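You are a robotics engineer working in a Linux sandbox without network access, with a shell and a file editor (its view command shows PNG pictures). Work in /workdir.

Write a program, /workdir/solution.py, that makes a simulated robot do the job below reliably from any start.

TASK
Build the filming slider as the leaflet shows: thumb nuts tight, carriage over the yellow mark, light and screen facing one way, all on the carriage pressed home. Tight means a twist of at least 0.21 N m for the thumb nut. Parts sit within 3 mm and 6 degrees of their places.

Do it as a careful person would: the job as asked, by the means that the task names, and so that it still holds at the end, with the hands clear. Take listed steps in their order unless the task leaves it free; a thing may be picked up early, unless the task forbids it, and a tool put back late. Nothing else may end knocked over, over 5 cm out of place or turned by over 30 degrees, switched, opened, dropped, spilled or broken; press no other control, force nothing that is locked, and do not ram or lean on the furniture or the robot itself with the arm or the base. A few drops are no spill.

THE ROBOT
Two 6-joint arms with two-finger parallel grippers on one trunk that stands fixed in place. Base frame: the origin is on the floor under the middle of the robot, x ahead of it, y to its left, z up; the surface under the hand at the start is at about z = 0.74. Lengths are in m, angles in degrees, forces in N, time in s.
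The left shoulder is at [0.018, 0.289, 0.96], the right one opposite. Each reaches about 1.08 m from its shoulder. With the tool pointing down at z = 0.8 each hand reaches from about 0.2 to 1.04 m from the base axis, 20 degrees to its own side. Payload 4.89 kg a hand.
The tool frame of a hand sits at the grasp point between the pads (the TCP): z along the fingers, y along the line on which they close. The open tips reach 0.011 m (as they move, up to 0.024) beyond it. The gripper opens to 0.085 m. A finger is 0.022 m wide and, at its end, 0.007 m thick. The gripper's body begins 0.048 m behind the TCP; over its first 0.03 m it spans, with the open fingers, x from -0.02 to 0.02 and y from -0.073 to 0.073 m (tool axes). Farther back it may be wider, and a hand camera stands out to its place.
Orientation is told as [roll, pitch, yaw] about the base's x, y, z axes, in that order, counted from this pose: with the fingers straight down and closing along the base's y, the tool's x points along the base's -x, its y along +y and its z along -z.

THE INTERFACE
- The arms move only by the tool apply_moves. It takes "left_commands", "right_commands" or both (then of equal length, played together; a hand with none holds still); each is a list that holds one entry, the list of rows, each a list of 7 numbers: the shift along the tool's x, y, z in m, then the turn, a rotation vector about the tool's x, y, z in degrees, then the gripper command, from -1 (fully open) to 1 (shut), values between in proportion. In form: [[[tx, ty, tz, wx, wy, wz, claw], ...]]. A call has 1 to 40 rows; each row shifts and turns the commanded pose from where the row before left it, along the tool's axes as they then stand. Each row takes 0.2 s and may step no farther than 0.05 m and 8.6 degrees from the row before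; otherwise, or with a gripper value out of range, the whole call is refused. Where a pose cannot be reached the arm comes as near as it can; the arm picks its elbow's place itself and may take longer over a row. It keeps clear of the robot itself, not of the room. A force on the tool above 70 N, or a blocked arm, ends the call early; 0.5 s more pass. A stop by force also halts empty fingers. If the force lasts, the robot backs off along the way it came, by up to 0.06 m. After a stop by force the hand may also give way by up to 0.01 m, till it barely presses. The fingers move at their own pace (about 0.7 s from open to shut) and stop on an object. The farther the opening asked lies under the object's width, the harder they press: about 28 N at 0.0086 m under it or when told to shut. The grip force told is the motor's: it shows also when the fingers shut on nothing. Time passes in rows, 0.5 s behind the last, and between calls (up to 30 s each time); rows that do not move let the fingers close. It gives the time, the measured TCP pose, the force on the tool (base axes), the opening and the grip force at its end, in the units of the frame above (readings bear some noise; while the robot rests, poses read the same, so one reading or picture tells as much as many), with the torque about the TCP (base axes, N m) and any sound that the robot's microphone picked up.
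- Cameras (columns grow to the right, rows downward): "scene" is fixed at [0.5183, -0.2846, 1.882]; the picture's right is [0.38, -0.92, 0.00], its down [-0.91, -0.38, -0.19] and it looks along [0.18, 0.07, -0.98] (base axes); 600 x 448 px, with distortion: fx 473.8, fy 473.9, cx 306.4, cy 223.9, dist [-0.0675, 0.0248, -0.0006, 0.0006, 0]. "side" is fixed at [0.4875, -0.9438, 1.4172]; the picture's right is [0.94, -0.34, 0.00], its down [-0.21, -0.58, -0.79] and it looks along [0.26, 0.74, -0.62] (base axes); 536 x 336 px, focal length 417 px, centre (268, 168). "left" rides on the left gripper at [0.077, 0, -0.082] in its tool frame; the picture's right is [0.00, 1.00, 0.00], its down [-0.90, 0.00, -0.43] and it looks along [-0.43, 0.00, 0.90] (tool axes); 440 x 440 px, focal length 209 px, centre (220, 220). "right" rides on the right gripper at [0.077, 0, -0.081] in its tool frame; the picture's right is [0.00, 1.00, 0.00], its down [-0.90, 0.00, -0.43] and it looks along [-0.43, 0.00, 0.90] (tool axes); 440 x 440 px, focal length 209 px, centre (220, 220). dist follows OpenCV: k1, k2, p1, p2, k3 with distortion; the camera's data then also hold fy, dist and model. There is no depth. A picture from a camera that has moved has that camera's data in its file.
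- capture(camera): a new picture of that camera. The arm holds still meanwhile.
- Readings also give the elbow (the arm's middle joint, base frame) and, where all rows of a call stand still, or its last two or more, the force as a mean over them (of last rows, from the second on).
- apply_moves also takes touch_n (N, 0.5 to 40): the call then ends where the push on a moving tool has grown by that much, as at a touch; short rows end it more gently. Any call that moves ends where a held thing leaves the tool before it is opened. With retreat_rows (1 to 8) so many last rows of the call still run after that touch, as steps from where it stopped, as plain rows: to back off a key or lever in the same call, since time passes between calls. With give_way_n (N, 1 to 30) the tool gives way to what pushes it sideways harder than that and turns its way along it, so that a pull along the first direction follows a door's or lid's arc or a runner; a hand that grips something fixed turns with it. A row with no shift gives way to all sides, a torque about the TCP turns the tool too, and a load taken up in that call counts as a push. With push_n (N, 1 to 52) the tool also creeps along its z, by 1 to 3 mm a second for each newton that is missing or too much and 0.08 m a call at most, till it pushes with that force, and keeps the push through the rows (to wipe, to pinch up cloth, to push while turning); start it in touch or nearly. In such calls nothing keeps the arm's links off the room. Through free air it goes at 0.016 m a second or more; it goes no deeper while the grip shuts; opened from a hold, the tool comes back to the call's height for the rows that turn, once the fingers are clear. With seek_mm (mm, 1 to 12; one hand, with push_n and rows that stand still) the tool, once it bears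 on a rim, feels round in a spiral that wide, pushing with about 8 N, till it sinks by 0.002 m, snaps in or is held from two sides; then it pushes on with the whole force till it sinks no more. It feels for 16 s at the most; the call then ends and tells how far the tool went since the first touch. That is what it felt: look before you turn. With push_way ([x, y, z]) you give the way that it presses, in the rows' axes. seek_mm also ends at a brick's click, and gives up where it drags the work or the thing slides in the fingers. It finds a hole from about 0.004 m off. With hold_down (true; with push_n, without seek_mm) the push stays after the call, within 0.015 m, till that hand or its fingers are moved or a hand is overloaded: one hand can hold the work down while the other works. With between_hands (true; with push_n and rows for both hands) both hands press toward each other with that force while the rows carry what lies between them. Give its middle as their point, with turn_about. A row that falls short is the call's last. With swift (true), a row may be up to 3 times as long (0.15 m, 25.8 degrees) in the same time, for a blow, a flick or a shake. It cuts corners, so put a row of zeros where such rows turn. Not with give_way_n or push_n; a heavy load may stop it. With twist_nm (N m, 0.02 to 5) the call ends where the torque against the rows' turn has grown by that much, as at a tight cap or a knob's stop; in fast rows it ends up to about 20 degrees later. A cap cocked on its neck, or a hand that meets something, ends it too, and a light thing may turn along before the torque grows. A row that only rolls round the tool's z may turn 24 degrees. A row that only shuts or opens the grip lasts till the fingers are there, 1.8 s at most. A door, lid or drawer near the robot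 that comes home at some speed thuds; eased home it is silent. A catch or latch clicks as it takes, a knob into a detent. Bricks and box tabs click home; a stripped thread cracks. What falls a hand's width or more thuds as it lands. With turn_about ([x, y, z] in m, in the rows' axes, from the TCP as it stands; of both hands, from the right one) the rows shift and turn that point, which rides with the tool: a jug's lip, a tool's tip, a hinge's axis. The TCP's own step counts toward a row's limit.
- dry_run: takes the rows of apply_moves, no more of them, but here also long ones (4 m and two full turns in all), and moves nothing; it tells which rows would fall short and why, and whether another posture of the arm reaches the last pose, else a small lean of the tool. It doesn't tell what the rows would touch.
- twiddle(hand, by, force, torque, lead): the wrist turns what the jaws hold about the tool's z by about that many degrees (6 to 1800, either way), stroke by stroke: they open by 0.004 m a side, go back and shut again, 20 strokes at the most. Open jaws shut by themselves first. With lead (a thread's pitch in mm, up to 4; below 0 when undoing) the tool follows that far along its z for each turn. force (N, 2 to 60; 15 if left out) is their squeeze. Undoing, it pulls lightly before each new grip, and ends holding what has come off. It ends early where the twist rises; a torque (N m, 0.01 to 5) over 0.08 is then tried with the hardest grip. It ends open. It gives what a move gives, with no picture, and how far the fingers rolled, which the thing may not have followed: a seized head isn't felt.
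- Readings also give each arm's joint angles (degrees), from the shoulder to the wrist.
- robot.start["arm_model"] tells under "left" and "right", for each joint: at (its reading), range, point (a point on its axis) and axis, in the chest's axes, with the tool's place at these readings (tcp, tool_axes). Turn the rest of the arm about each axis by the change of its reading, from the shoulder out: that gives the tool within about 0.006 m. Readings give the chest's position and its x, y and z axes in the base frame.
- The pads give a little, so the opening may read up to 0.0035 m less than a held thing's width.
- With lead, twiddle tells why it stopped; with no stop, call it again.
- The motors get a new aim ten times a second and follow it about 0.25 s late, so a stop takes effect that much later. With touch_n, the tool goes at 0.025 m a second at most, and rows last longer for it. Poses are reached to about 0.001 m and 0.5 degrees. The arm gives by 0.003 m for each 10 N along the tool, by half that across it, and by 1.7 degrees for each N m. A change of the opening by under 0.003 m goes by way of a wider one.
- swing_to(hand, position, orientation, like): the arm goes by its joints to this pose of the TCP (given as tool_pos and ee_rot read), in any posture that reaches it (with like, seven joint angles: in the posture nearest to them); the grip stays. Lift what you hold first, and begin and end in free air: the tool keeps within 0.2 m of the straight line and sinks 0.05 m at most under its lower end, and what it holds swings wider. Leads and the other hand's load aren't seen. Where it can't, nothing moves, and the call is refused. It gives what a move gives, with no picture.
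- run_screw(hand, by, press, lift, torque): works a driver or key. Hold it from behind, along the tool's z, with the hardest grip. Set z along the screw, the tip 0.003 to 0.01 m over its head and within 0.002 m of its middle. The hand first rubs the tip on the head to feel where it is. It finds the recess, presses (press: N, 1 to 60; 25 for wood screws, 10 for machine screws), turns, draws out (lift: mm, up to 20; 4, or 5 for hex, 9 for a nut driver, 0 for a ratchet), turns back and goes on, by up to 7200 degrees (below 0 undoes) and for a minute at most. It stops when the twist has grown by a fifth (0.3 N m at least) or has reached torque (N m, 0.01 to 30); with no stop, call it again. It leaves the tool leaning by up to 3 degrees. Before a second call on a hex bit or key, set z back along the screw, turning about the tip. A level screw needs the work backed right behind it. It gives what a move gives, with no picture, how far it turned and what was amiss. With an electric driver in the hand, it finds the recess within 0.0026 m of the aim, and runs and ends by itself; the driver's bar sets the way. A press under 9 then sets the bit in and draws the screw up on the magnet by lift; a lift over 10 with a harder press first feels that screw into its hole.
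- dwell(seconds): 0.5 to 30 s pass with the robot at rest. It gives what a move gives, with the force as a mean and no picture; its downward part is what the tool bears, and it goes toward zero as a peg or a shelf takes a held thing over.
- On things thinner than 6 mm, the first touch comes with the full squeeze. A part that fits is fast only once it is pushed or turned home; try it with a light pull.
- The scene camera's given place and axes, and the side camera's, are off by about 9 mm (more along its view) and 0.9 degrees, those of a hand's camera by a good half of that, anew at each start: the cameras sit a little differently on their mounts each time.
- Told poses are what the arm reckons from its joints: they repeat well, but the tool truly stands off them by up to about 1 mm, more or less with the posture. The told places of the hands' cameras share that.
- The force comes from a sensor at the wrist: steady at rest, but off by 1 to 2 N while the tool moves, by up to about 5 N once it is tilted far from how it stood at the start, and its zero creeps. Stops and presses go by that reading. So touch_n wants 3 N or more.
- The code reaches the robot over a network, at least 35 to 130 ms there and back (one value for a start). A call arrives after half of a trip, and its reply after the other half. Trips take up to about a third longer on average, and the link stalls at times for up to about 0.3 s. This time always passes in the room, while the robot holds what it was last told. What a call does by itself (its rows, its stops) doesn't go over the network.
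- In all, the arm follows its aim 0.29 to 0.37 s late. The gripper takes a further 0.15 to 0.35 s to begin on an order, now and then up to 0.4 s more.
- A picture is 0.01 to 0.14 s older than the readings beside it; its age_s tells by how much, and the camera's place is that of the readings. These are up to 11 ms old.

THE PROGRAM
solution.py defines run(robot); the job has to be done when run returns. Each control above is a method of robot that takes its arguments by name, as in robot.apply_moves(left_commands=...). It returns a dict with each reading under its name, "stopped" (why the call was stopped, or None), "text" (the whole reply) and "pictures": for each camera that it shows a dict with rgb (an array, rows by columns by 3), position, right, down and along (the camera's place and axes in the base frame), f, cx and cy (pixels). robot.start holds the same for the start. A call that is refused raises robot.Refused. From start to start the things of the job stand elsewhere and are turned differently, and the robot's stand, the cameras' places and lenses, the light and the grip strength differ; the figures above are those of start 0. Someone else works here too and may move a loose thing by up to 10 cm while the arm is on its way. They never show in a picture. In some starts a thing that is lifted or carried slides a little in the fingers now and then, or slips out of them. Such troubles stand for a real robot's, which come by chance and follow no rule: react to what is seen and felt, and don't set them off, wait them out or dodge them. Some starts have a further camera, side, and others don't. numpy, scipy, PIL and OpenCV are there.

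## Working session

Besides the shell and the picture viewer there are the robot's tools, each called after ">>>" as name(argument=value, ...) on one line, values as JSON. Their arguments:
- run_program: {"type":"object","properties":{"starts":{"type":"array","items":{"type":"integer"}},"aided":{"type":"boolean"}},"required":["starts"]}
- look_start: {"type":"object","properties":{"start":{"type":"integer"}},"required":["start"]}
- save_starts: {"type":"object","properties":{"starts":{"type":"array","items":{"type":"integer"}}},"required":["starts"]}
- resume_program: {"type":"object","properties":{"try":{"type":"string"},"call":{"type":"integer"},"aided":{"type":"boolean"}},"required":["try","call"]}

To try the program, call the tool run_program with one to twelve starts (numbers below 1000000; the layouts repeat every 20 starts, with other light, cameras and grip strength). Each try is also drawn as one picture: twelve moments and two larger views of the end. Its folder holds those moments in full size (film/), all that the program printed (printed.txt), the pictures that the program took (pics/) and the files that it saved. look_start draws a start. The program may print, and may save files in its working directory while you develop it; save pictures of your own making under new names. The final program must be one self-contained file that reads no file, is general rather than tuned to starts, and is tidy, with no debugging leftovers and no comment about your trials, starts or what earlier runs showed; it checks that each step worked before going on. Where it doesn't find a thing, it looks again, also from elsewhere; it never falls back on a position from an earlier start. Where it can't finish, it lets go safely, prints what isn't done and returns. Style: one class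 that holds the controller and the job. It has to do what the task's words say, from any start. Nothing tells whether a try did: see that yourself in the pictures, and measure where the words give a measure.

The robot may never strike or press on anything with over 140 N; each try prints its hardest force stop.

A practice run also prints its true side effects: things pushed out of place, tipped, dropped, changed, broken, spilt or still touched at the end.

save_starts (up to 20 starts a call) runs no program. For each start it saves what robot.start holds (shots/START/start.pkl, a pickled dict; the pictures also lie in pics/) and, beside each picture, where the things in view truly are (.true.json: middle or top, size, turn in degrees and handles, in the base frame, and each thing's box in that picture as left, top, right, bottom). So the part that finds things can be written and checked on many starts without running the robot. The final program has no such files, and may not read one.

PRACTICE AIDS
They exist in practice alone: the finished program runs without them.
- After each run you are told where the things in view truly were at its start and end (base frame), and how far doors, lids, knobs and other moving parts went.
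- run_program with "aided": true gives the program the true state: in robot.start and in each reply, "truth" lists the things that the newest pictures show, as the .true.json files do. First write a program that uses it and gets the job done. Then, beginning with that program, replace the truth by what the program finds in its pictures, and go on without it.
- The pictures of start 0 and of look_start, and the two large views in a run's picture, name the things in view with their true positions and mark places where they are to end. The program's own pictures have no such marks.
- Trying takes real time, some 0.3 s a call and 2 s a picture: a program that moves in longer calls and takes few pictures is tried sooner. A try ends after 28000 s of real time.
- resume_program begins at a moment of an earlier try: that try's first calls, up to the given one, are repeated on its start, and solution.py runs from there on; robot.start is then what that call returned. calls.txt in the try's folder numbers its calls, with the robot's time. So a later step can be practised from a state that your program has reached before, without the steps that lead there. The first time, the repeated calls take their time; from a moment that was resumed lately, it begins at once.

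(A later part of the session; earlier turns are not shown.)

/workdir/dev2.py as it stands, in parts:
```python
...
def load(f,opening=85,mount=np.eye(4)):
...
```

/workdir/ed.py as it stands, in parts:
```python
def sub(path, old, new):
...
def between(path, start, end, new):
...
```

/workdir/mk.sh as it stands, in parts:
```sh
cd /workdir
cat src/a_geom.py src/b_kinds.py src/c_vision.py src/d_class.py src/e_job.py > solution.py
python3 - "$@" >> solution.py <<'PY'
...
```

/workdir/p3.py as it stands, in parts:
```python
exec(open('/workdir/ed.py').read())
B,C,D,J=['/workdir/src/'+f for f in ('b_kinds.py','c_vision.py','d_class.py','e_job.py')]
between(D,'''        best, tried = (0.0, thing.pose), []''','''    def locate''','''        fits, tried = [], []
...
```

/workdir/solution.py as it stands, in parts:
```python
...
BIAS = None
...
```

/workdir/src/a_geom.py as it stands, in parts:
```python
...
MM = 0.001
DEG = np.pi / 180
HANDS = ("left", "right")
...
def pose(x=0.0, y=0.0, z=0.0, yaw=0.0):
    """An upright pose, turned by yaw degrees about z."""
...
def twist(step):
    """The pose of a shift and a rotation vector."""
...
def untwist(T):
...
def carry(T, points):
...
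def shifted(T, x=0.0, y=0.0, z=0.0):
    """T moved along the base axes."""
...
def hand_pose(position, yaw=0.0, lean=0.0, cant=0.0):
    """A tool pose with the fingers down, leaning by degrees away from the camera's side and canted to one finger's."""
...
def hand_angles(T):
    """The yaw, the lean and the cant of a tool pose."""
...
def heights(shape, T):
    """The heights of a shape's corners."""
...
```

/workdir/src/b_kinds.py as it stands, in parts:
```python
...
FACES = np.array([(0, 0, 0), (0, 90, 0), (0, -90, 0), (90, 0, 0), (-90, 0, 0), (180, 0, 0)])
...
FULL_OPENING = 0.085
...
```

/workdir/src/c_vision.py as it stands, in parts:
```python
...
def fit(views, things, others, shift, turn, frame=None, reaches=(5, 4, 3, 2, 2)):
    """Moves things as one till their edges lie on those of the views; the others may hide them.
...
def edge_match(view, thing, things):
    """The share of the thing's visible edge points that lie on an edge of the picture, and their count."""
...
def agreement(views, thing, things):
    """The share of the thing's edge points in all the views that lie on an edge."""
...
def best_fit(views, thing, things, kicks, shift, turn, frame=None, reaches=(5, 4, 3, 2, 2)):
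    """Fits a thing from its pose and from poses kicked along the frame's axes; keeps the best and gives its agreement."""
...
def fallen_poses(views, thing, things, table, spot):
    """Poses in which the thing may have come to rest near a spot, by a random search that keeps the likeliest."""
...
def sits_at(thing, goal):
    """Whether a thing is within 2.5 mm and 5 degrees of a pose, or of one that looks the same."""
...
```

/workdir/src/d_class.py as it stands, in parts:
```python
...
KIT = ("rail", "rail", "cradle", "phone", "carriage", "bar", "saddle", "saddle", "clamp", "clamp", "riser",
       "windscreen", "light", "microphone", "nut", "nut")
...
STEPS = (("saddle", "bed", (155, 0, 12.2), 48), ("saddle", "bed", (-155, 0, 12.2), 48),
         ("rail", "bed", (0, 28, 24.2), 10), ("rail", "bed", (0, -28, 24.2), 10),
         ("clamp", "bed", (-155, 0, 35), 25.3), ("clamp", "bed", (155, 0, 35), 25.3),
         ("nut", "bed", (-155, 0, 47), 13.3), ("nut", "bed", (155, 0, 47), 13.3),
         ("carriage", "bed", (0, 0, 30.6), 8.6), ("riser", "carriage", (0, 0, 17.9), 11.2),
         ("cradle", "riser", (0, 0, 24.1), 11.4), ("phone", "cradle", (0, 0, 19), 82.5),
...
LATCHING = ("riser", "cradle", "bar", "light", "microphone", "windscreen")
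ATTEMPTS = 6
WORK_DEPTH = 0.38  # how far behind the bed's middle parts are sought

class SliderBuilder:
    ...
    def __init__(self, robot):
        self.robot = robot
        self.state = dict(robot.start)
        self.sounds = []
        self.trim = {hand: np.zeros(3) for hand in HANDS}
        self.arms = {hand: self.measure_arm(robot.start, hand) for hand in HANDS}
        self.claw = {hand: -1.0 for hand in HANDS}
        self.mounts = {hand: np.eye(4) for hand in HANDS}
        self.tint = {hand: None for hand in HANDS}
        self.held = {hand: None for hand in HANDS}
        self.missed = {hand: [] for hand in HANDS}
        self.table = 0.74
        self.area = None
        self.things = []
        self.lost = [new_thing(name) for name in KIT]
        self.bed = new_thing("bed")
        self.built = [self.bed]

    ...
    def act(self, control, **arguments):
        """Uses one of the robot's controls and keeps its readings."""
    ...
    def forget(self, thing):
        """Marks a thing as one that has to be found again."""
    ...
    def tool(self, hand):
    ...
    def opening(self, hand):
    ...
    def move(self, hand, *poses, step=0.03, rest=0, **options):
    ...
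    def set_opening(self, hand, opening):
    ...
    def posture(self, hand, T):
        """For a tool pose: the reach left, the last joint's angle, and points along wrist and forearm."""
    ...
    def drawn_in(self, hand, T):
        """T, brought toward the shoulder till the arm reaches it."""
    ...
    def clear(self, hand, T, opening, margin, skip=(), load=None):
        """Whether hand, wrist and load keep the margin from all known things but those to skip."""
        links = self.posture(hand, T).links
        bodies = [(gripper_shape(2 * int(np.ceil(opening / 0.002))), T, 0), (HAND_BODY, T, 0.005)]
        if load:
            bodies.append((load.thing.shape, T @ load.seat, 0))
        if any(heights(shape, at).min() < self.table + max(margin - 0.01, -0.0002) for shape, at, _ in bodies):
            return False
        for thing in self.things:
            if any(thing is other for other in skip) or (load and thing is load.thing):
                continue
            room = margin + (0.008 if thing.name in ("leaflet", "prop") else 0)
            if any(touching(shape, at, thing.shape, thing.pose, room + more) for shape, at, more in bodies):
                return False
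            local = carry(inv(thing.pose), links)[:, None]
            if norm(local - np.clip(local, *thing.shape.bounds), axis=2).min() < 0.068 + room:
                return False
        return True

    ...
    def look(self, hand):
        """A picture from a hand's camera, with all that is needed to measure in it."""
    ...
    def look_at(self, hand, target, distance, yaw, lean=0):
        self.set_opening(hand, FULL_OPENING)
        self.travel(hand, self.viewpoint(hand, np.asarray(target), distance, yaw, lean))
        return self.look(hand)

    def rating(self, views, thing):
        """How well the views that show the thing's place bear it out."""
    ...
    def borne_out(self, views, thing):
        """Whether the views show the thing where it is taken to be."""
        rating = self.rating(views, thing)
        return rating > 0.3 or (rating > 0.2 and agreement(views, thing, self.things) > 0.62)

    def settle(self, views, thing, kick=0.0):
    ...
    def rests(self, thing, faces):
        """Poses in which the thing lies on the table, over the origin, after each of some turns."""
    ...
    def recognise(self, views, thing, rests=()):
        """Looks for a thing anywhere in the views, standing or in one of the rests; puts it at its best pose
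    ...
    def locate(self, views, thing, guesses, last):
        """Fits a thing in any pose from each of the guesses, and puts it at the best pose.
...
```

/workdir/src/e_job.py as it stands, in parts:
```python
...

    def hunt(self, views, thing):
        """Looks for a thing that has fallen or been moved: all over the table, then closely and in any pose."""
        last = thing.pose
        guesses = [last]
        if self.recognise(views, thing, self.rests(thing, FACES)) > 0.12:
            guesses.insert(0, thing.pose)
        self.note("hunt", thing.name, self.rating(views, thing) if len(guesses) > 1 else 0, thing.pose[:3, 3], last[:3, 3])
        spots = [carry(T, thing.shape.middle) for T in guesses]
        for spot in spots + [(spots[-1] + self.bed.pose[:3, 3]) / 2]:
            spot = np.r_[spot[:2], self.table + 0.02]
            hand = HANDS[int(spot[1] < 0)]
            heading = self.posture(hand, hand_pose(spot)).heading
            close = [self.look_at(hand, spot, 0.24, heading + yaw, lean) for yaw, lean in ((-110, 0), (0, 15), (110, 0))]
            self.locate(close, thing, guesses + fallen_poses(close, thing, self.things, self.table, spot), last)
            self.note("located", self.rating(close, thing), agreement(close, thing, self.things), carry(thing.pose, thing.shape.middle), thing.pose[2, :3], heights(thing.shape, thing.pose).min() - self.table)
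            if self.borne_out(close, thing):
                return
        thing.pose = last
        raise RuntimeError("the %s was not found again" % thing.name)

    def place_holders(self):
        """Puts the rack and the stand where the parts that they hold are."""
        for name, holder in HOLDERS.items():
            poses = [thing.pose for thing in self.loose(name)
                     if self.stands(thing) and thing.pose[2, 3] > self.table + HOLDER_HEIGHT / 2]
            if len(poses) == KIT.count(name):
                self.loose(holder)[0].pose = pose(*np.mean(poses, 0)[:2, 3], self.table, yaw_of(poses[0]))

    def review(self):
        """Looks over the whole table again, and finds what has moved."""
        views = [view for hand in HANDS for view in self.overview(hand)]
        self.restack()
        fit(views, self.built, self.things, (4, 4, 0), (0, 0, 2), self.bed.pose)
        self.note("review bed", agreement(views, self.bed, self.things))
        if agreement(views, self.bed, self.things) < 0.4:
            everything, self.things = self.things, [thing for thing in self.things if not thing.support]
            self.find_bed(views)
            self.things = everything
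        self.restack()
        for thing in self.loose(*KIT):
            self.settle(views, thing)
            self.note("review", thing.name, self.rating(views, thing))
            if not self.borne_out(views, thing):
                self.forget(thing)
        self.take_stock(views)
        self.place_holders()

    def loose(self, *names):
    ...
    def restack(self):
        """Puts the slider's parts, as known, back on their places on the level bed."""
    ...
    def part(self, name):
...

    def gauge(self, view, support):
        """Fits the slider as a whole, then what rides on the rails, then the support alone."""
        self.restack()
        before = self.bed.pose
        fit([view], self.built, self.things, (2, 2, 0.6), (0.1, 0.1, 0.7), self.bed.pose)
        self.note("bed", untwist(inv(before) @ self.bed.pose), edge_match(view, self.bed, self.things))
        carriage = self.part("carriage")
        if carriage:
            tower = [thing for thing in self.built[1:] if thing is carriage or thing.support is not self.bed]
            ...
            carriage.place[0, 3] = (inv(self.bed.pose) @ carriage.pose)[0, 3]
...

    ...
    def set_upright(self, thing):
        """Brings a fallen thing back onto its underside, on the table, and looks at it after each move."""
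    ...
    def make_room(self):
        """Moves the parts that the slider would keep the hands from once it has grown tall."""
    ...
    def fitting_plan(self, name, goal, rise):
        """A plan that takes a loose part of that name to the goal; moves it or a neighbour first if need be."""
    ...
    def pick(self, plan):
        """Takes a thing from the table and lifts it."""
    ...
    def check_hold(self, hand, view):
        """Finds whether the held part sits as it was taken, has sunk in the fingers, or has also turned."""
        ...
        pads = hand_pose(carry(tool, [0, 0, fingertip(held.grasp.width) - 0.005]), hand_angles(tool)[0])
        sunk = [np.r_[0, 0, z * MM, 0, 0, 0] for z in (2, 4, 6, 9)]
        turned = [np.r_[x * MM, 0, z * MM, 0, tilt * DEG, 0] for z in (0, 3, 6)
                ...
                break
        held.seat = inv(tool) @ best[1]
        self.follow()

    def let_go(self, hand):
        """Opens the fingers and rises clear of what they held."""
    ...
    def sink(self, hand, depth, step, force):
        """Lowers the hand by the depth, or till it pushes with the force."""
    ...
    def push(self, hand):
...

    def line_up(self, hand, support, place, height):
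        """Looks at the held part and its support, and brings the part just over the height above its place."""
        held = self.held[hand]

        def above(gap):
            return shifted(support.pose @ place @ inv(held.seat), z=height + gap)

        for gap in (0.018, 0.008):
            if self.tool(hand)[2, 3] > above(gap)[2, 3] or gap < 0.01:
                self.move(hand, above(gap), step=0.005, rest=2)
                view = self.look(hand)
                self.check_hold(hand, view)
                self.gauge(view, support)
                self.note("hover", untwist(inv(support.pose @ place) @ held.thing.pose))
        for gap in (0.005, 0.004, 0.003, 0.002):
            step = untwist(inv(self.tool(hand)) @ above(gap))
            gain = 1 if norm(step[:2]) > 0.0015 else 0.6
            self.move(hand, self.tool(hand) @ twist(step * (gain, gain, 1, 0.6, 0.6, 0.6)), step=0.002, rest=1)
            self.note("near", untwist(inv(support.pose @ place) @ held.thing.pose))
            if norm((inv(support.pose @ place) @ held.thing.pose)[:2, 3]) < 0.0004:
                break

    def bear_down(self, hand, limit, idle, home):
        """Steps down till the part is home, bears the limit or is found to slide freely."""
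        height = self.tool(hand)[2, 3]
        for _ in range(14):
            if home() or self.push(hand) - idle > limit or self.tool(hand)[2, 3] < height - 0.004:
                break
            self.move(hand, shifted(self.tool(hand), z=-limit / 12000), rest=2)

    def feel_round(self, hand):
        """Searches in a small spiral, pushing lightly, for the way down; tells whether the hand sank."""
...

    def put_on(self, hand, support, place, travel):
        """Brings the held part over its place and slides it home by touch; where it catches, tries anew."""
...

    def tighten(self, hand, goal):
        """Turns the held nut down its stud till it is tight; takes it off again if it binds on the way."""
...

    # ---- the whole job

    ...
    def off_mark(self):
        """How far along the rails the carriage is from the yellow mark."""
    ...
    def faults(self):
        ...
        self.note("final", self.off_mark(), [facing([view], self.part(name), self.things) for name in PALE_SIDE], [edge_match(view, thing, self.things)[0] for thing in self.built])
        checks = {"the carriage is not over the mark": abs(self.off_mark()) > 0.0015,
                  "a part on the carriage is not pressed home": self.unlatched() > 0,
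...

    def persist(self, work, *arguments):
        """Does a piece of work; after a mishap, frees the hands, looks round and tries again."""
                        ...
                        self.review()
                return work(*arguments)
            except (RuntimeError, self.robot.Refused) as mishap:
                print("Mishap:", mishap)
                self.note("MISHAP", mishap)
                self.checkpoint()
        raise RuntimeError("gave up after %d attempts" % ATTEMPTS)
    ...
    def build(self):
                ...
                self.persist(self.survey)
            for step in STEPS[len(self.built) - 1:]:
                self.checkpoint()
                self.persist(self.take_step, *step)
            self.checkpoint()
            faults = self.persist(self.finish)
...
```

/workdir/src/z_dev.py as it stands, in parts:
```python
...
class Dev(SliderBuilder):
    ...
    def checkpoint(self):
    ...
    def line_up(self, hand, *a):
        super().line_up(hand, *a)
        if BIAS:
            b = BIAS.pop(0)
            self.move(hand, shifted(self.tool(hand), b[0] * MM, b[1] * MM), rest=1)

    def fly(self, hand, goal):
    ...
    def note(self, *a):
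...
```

View /workdir/v/r.png

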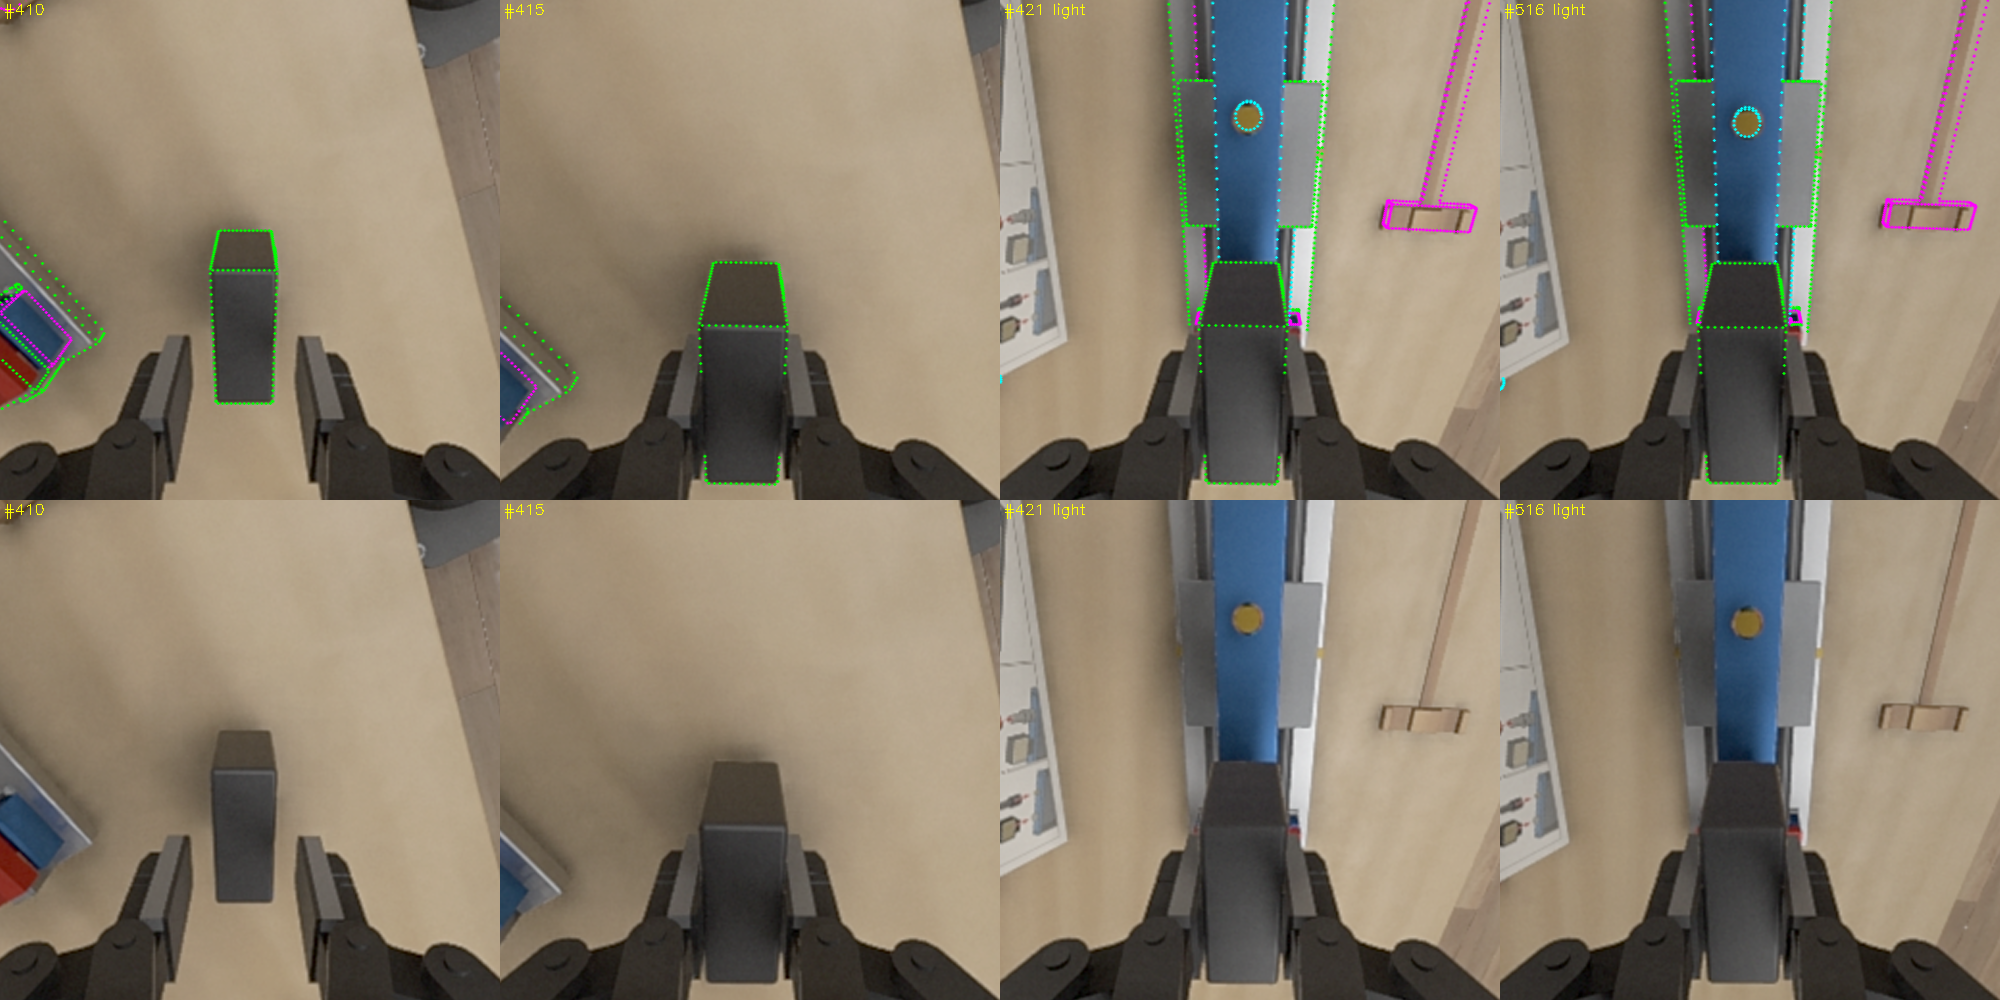

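```bash
cd /workdir && grep -h "placed nut" runs/023*/log.txt runs/017*/log.txt | cut -c1-80 | head -30; cat > p4.py <<'E'
exec(open('/workdir/ed.py').read())
B,C,D,J=['/workdir/src/'+f for f in ('b_kinds.py','c_vision.py','d_class.py','e_job.py')]
sub(D,'''ATTEMPTS = 6
''','''# How far above its place a part that does not latch may come to bear, and still count as home.
SLACK = {"nut": 0.009, "phone": 0.012}
# Where to try next, beside its place, when a part catches.
NUDGES = 0.9 * MM * np.array([(0, 0), (0, 0), (0, 1), (0, -1), (1, 0), (-1, 0), (1, 1), (-1, -1), (-1, 1), (1, -1)])
ATTEMPTS = 6
''')
sub(D,'''        for thing in self.things:
            if any(thing is other for other in skip) or (load and thing is load.thing):''','''        for thing in self.things + self.lost:
            if thing.pose is None or any(thing is other for other in skip) or (load and thing is load.thing):''')
sub(D,'''        rating = self.rating(views, thing)
        return rating > 0.3 or (rating > 0.2 and agreement(views, thing, self.things) > 0.62)
''','''        return self.rating(views, thing) > 0.2 and agreement(views, thing, self.things) > 0.6
''')
sub(D,'''        self.area = None
''','''        self.area = None
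        self.mishaps = 0
''')
sub(J,'''            if not self.borne_out(views, thing):
                self.forget(thing)''','''            if self.rating(views, thing) < 0.3 and not self.borne_out(views, thing):
                self.forget(thing)''')
sub(J,'''                print("Mishap:", mishap)
                self.note("MISHAP", mishap)''','''                print("Mishap:", mishap)
                self.mishaps += 1
                self.note("MISHAP", mishap)''')
between(J,'    def hunt(','    def place_holders','''    def hunt(self, views, thing):
        """Looks for a thing that has fallen or been moved: all over the table, then closely and in any pose."""
        last, step = thing.pose, self.next_step()
        guesses = [last]
        if self.recognise(views, thing, self.rests(thing, FACES)) > 0.12:
            guesses.insert(0, thing.pose)
        self.note("hunt", thing.name, self.rating(views, thing) if len(guesses) > 1 else 0, thing.pose[:3, 3], last[:3, 3])
        spots = [np.r_[carry(T, thing.shape.middle)[:2], self.table + 0.02] for T in guesses]
        spots.append((spots[-1] + self.bed.pose[:3, 3]) / 2)
        if step and step.name == thing.name and norm((last - step.goal)[:2, 3]) < 0.03:
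            guesses += [shifted(step.goal, z=step.travel * share) for share in (0, 0.5, 1)]
            spots.insert(0, carry(step.goal, thing.shape.middle))
        for spot in spots:
            hand, thing.pose = HANDS[int(spot[1] < 0)], last
            heading = self.posture(hand, hand_pose(spot)).heading + 25 * (self.mishaps % 3 - 1)
            close = [self.look_at(hand, spot, 0.24, heading + yaw, lean) for yaw, lean in ((-110, 0), (0, 15), (110, 0))]
            self.locate(close, thing, guesses + fallen_poses(close, thing, self.things, self.table, spot), last)
            self.note("located", self.rating(close, thing), agreement(close, thing, self.things), carry(thing.pose, thing.shape.middle), thing.pose[2, :3], heights(thing.shape, thing.pose).min() - self.table)
            if self.borne_out(close, thing):
                return
        thing.pose = last
        raise RuntimeError("the %s was not found again" % thing.name)

''')
sub(J,'''    def gauge(self''','''    def next_step(self):
        """The leaflet's step that is due, or None."""
        for name, under, at, travel in STEPS[len(self.built) - 1:]:
            support, place = self.part(under), pose(*MM * np.array(at))
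            return Record(name=name, support=support, place=place, goal=support.pose @ place, travel=travel * MM)
        return None

    def gauge(self''')
between(J,'        sunk = [np.r_','        held.seat = inv(tool) @ best[1]','''        sunk = [np.r_[0, 0, z * MM, 0, 0, 0] for z in np.arange(2, 24, 2.5)]
        tipped = [np.r_[x * MM, 0, z * MM, 0, tilt * DEG, 0] for z in (0, 3, 6)
                  for x, tilt in ((-3, 0), (3, 0), (0, -4), (0, 4), (0, -10), (0, 10))]
        best = (-1, None)
        for kicks, shift, turn, doubt in (([], 0.1, 0.1, 0), (sunk, (0.15, 0.15, 3), 0.15, 0.03),
                                          (tipped, (2, 0.3, 3), (0.3, 3, 0.3), 0.2)):
            trace = Record(shape=held.trace, pose=tool @ held.seat)
            score = best_fit([view], trace, others, kicks, shift, turn, pads, (3, 3, 2, 2))
            self.note("hold", score, untwist(inv(pads) @ trace.pose @ inv(held.seat) @ inv(tool) @ pads))
            doubt += 5 * norm((trace.pose - held.thing.pose)[:3, 3])
            if score - doubt > best[0]:
                best = (score - doubt, trace.pose)
                if kicks:
                    self.note("SLID", doubt)
            if score > 0.85:
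                break
''')
sub(J,'''        self.set_opening(hand, FULL_OPENING)
        self.travel(hand, self.drawn_in(hand, shifted(self.tool(hand), z=0.04)))
''','''        if self.clear(hand, self.tool(hand), FULL_OPENING, 0.002):
            self.set_opening(hand, FULL_OPENING)
        self.move(hand, self.drawn_in(hand, shifted(self.tool(hand), z=0.04)), step=0.01)
''')
between(J,'    def line_up(','    def bear_down','''    def line_up(self, hand, support, place, height):
        """Looks at the held part and its support, and brings the part just over the height above its place.

        Tells whether it got there without touching anything.
        """
        held = self.held[hand]

        def above(gap):
            return shifted(support.pose @ place @ inv(held.seat), z=height + gap)

        for gap in (0.024, 0.008):
            if self.tool(hand)[2, 3] > above(gap)[2, 3] or gap < 0.01:
                if self.move(hand, above(gap), step=0.004, rest=2, touch_n=5):
                    return False
                view = self.look(hand)
                self.check_hold(hand, view)
                self.gauge(view, support)
                self.note("hover", untwist(inv(support.pose @ place) @ held.thing.pose))
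        for gap in (0.005, 0.004, 0.003, 0.002):
            step = untwist(inv(self.tool(hand)) @ above(gap))
            gain = 1 if norm(step[:2]) > 0.0015 else 0.6
            if self.move(hand, self.tool(hand) @ twist(step * (gain, gain, 1, 0.6, 0.6, 0.6)), step=0.002, rest=1,
                         touch_n=5):
                return False
            self.note("near", untwist(inv(support.pose @ place) @ held.thing.pose))
            if norm((inv(support.pose @ place) @ held.thing.pose)[:2, 3]) < 0.0004:
                break
        return True

''')
between(J,'    def put_on(','    def tighten','''    def put_on(self, hand, step):
        """Brings the held part over its place and slides it home by touch; where it catches, tries beside that."""
        held, heard, sturdy = self.held[hand], len(self.sounds), step.support is self.bed

        def left():
            return (inv(step.support.pose @ step.place) @ held.thing.pose)[2, 3]

        def home():
            if step.name in LATCHING:
                return "snap" in self.sounds[heard:]
            return self.push(hand) - idle > 1.5 and left() < SLACK.get(step.name, 0.002)

        self.travel(hand, self.drawn_in(hand, shifted(step.goal @ inv(held.seat), z=step.travel + 0.035)))
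        height, idle = step.travel, self.push(hand)
        for attempt, nudge in enumerate(NUDGES[:6] if sturdy else NUDGES):
            if self.line_up(hand, step.support, step.place @ pose(*nudge), height):
                idle = self.push(hand)
            for _ in range(6):
                if home():
                    break
                if left() < 0.025 or not self.sink(hand, left() - 0.008, 0.0015, 4):
                    if left() > 0.002:
                        self.sink(hand, left() - 0.0015, 0.0005, 3.5)
                self.note("down", untwist(inv(step.support.pose @ step.place) @ held.thing.pose), self.sounds[heard:])
                self.bear_down(hand, 10 if sturdy else min(5.5 + attempt, 8), idle, home)
                self.note("pressed", home(), self.push(hand) - idle, untwist(inv(step.support.pose @ step.place) @ held.thing.pose), self.sounds[heard:])
                if not home() and self.push(hand) - idle > 3 and not (sturdy and self.feel_round(hand)):
                    break
            if home():
                return
            self.note("CAUGHT", untwist(inv(step.support.pose @ step.place) @ held.thing.pose), self.sounds[heard:])
            height = float(np.clip(left(), 0, step.travel))
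            self.move(hand, shifted(self.tool(hand), z=0.008), step=0.002)
        raise RuntimeError("the %s does not go on" % step.name)

''')
between(J,'    def tighten(','    # ---- the whole job','''    def tighten(self, hand, step):
        """Turns the held nut down its stud till it is tight; takes it off again if it binds on the way."""
        held, self.held[hand] = self.held[hand], None
        for _ in range(7):
            stop = self.act("twiddle", hand=hand, by=1800, force=15, torque=0.3, lead=1.0)["stopped"] or ""
            if stop:
                break
        view, held.thing.pose = self.look(hand), step.goal
        self.gauge(view, self.bed)
        held.thing.pose = shifted(self.bed.pose @ step.place, z=0.002)
        kicks = [(0, 0, z * MM, 0, 0, 0) for z in (-3, 3, 6)]
        best_fit([view], held.thing, self.things, kicks, (0.5, 0.5, 3), 0)
        self.note("tight", stop, untwist(inv(self.bed.pose @ step.place) @ held.thing.pose))
        if "rose to the torque" in stop and held.thing.pose[2, 3] < step.goal[2, 3] + 0.003:
            held.thing.tight = True
            self.held[hand] = held
            return
        for _ in range(7):
            self.act("twiddle", hand=hand, by=-1800, force=25, lead=-1.0)
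            if self.opening(hand) < held.width + 0.002:
                self.set_opening(hand, 0)
                self.held[hand] = held
                break
        raise RuntimeError("the nut did not come tight")

    def count_in(self, thing, step):
        """Takes a part to be a piece of the slider."""
        thing.support, thing.place = step.support, step.place
        self.built.append(thing)

    def inspect(self, hand, thing, step):
        """Checks in a picture that a part sits in its place, and counts it in if it does."""
        view = self.look(hand)
        self.count_in(thing, step)
        try:
            self.gauge(view, step.support)
            fit([view], [thing], self.things, 2, 2, thing.pose)
            self.note("placed", thing.name, untwist(inv(step.support.pose @ step.place) @ thing.pose), edge_match(view, thing, self.things))
            if not sits_at(thing, step.support.pose @ step.place) or edge_match(view, thing, self.things)[0] < 0.45:
                raise RuntimeError("the %s does not sit in its place" % thing.name)
        except RuntimeError:
            if not thing.tight:
                thing.support = None
                self.forget(self.built.pop())
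                raise
        self.restack()

    def take_step(self):
        """Does the leaflet's next step."""
        step = self.next_step()
        for thing in self.loose(step.name):
            if sits_at(thing, step.goal):
                self.count_in(thing, step)
                return
        for thing in self.loose(*KIT):
            self.set_upright(thing)
        if step.name == "cradle":
            self.make_room()
        plan = self.fitting_plan(step.name, step.goal, step.travel + 0.025)
        self.note("STEP", step.name, plan.hand, hand_angles(plan.thing.pose @ plan.turn @ plan.grasp.pose), plan.cost)
        self.pick(plan)
        self.put_on(plan.hand, step)
        if step.name == "nut":
            self.tighten(plan.hand, step)
        self.let_go(plan.hand)
        self.inspect(plan.hand, plan.thing, step)

''')
sub(J,'''"the carriage is not over the mark": abs(self.off_mark()) > 0.0015''','''"the carriage is not over the mark": abs(self.off_mark()) > 0.0025''')
sub(J,'''            for step in STEPS[len(self.built) - 1:]:
                self.checkpoint()
                self.persist(self.take_step, *step)
''','''            while self.next_step():
                self.checkpoint()
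                self.persist(self.take_step)
''')
sub(J,'''    def persist(self, work, *arguments):''','''    def persist(self, work):''')
sub(J,'''return work(*arguments)''','''return work()''')
Z='/workdir/src/z_dev.py'
sub(Z,'''        super().line_up(hand, *a)
        if BIAS:
            b = BIAS.pop(0)
            self.move(hand, shifted(self.tool(hand), b[0] * MM, b[1] * MM), rest=1)
''','''        free = super().line_up(hand, *a)
        if BIAS:
            b = BIAS.pop(0)
            self.move(hand, shifted(self.tool(hand), b[0] * MM, b[1] * MM), rest=1)
        return free
''')
E
python3 p4.py; sh mk.sh; cat t20.py
```

```text
placed nut [0.09 -0.06 -0.52 | 0.09 -0.20 -0.00] (0.8499 89)
placed nut [0.32 -0.08 0.19 | 0.48 0.50 0.00] (0.8795 89)
placed nut [-0.19 -0.11 -0.23 | -0.06 0.08 -0.00] (0.9173 89)
placed nut [0.57 -0.21 0.19 | 0.32 0.02 0.00] (0.8473 89)
placed nut [0.02 -0.11 -0.31 | -0.11 -0.04 0.00] (0.9403 89)
placed nut [0.63 -0.81 0.24 | -0.18 -0.15 -0.00] (0.8428 89)
placed nut [-0.10 -0.00 -0.47 | 0.01 -0.08 -0.00] (0.7813 89)
placed nut [1.12 -0.55 -0.24 | 0.51 0.12 0.00] (0.844 89)
placed nut [0.08 0.72 -0.08 | -0.15 0.14 -0.00] (0.8086 77)
placed nut [-0.58 0.21 0.22 | 0.74 -0.66 -0.00] (0.7078 92)
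placed nut [-0.49 0.15 -0.30 | -0.07 0.03 -0.00] (0.9083 77)
placed nut [0.21 -0.04 0.37 | 0.11 -0.59 0.01] (0.7163 95)
placed nut [-0.40 0.15 -0.13 | -0.29 0.20 -0.01] (0.7585 77)
placed nut [0.90 -0.56 -0.20 | 0.44 0.11 0.00] (0.8266 77)
placed nut [-0.40 0.25 -0.29 | 0.14 0.05 0.00] (0.8148 77)
placed nut [-0.39 -0.32 -0.39 | 0.11 -0.50 0.00] (0.9072 77)
placed nut [-0.11 0.44 -0.26 | -0.11 0.07 -0.00] (0.8591 77)
placed nut [-0.75 -0.16 -0.08 | 0.18 -0.56 0.01] (0.825 81)
placed nut [-0.52 0.25 -0.35 | 0.04 -0.24 0.00] (0.8593 77)
placed nut [-0.08 -0.69 -0.03 | 0.16 -0.16 0.00] (0.8455 87)
exec(open('dev3.py').read())
np.set_printoptions(suppress=True,precision=2,linewidth=150)
def fromtruth(n,back=0.24):
    b=SliderBuilder(Fake(n)); b.note=lambda *a:None
    tr=truth(n); b.lost=[]
    for x in tr:
        name=NAMES.get(x['name'])
        if not name: continue
        t=b.bed if name=='bed' else new_thing(name)
        yaw=x['yaw'] if name!='bed' else wrap(x['yaw']+90,180)-90
        t.pose=pose(*x['centre'][:2],0.74+HOLDER_HEIGHT*(name in HOLDERS),yaw); b.things.append(t)
    rails=b.loose('rail'); ph=b.loose('phone')
    b.area = cv2.convexHull(np.float32([thing.pose[:2, 3] for thing in b.things if thing.name in KIT]))
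    if len(rails)==2: b.things.append(new_thing("rack", pose(*(rails[0].pose + rails[1].pose)[:2, 3] / 2, 0.74,yaw_of(rails[0].pose))))
    if ph: b.things.append(new_thing("stand", pose(*ph[0].pose[:2, 3], 0.74, yaw_of(ph[0].pose))))
    l=new_thing('leaflet',b.bed.pose@pose(0.08,back)@LEAFLET_SLOPE); b.things+=[l,new_thing('prop',b.bed.pose@pose(0.08,back))]
    return b
def dry(b,n):
    out=[]; hold={}
    b.pick=lambda p: hold.update(t=p.thing,g=p.grasp,hand=p.hand)
    def pd(hand,at):
        out.append('[relay %s %s lean %.0f key %s to %s %.0f]'%(hold['t'].name,hand[0],hand_angles(hold['g'].pose)[1],hold['g'].key,at[:2,3],yaw_of(at))); hold['t'].pose=at
    b.put_down=pd; t0=time.time()
    for name, under, at, travel in STEPS:
        support=b.part(under)
        place, travel = pose(*MM * np.array(at)), travel * MM
        if not b.loose(name) or support is None: continue
        try:
            if name=='cradle': b.make_room()
            p=b.fitting_plan(name,support.pose@place,travel+0.02); t=p.thing
            if p.cost>14: out.append('%s:%s%.0f(%.0f)'%(name,p.hand[0],hand_angles(p.grasp.pose)[1],p.cost))
        except RuntimeError: t=b.loose(name)[0]; out.append(name+':NONE')
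        t.support,t.place=support,place; b.built.append(t); b.restack()
    print(n,b.bed.pose[:2,3],'%.0fs'%(time.time()-t0),' '.join(out),flush=True)
if __name__=='__main__':
  for n in map(int,sys.argv[1:]): dry(fromtruth(n),n)
```

```bash
cd /workdir; ls; wc -l src/*.py solution.py; cat mk.sh; ls runs | tail -20
```

```text
ba.py
base.py
col.py
crop.py
dev.py
dev2.py
dev3.py
ed.py
ex1.py
lay.py
meas.pkl
meas.py
mk.sh
mont.py
p1.py
p2.py
p3.py
p4.py
pics
rec.py
runs
shots
solution.py
src
src_old1
src_old2
st.py
start0
t1.py
t10.py
t11.py
t12.py
t13.py
t14.py
t15.py
t16.py
t17.py
t18.py
t19.py
t2.py
t20.py
t21.py
t22.py
t23.py
t24.py
t25.py
t26.py
t27.py
t28.py
t29.py
t3.py
t30.py
t31.py
t4.py
t5.py
t6.py
t7.py
t8.py
t9.py
v
   221 src/a_geom.py
   168 src/b_kinds.py
   463 src/c_vision.py
   347 src/d_class.py
   710 src/e_job.py
   181 src/z_dev.py
     8 src/z_dev1.py
    28 src/z_exp.py
  2095 solution.py
  4221 total
cd /workdir
cat src/a_geom.py src/b_kinds.py src/c_vision.py src/d_class.py src/e_job.py > solution.py
python3 - "$@" >> solution.py <<'PY'
import sys,glob,pickle,base64
if len(sys.argv)>2:
    R=pickle.load(open(sorted(glob.glob('/workdir/runs/%s*'%sys.argv[1]))[0]+'/record.pkl','rb'))
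    print('RESUME = %r'%base64.b64encode(R['states'][int(sys.argv[2])]))
else: print('RESUME = None')
import os
print('STOP = %s'%os.environ.get('STOP','None'))
print('BIAS = %s'%os.environ.get('BIAS','None'))
print('DROP = %s'%os.environ.get('DROP','None'))
print('TEST = %s'%os.environ.get('TEST','None'))
PY
cat src/z_dev.py >> solution.py
python3 -c "import ast;ast.parse(open('/workdir/solution.py').read())"
017_start9
018_start6
019_start6
020_start0
021_start1
021_start4
021_start5
021_start6
022_start0
022_start10
022_start12
022_start13
022_start14
022_start15
022_start7
022_start8
023_start0
023_start10
023_start13
023_start14
```

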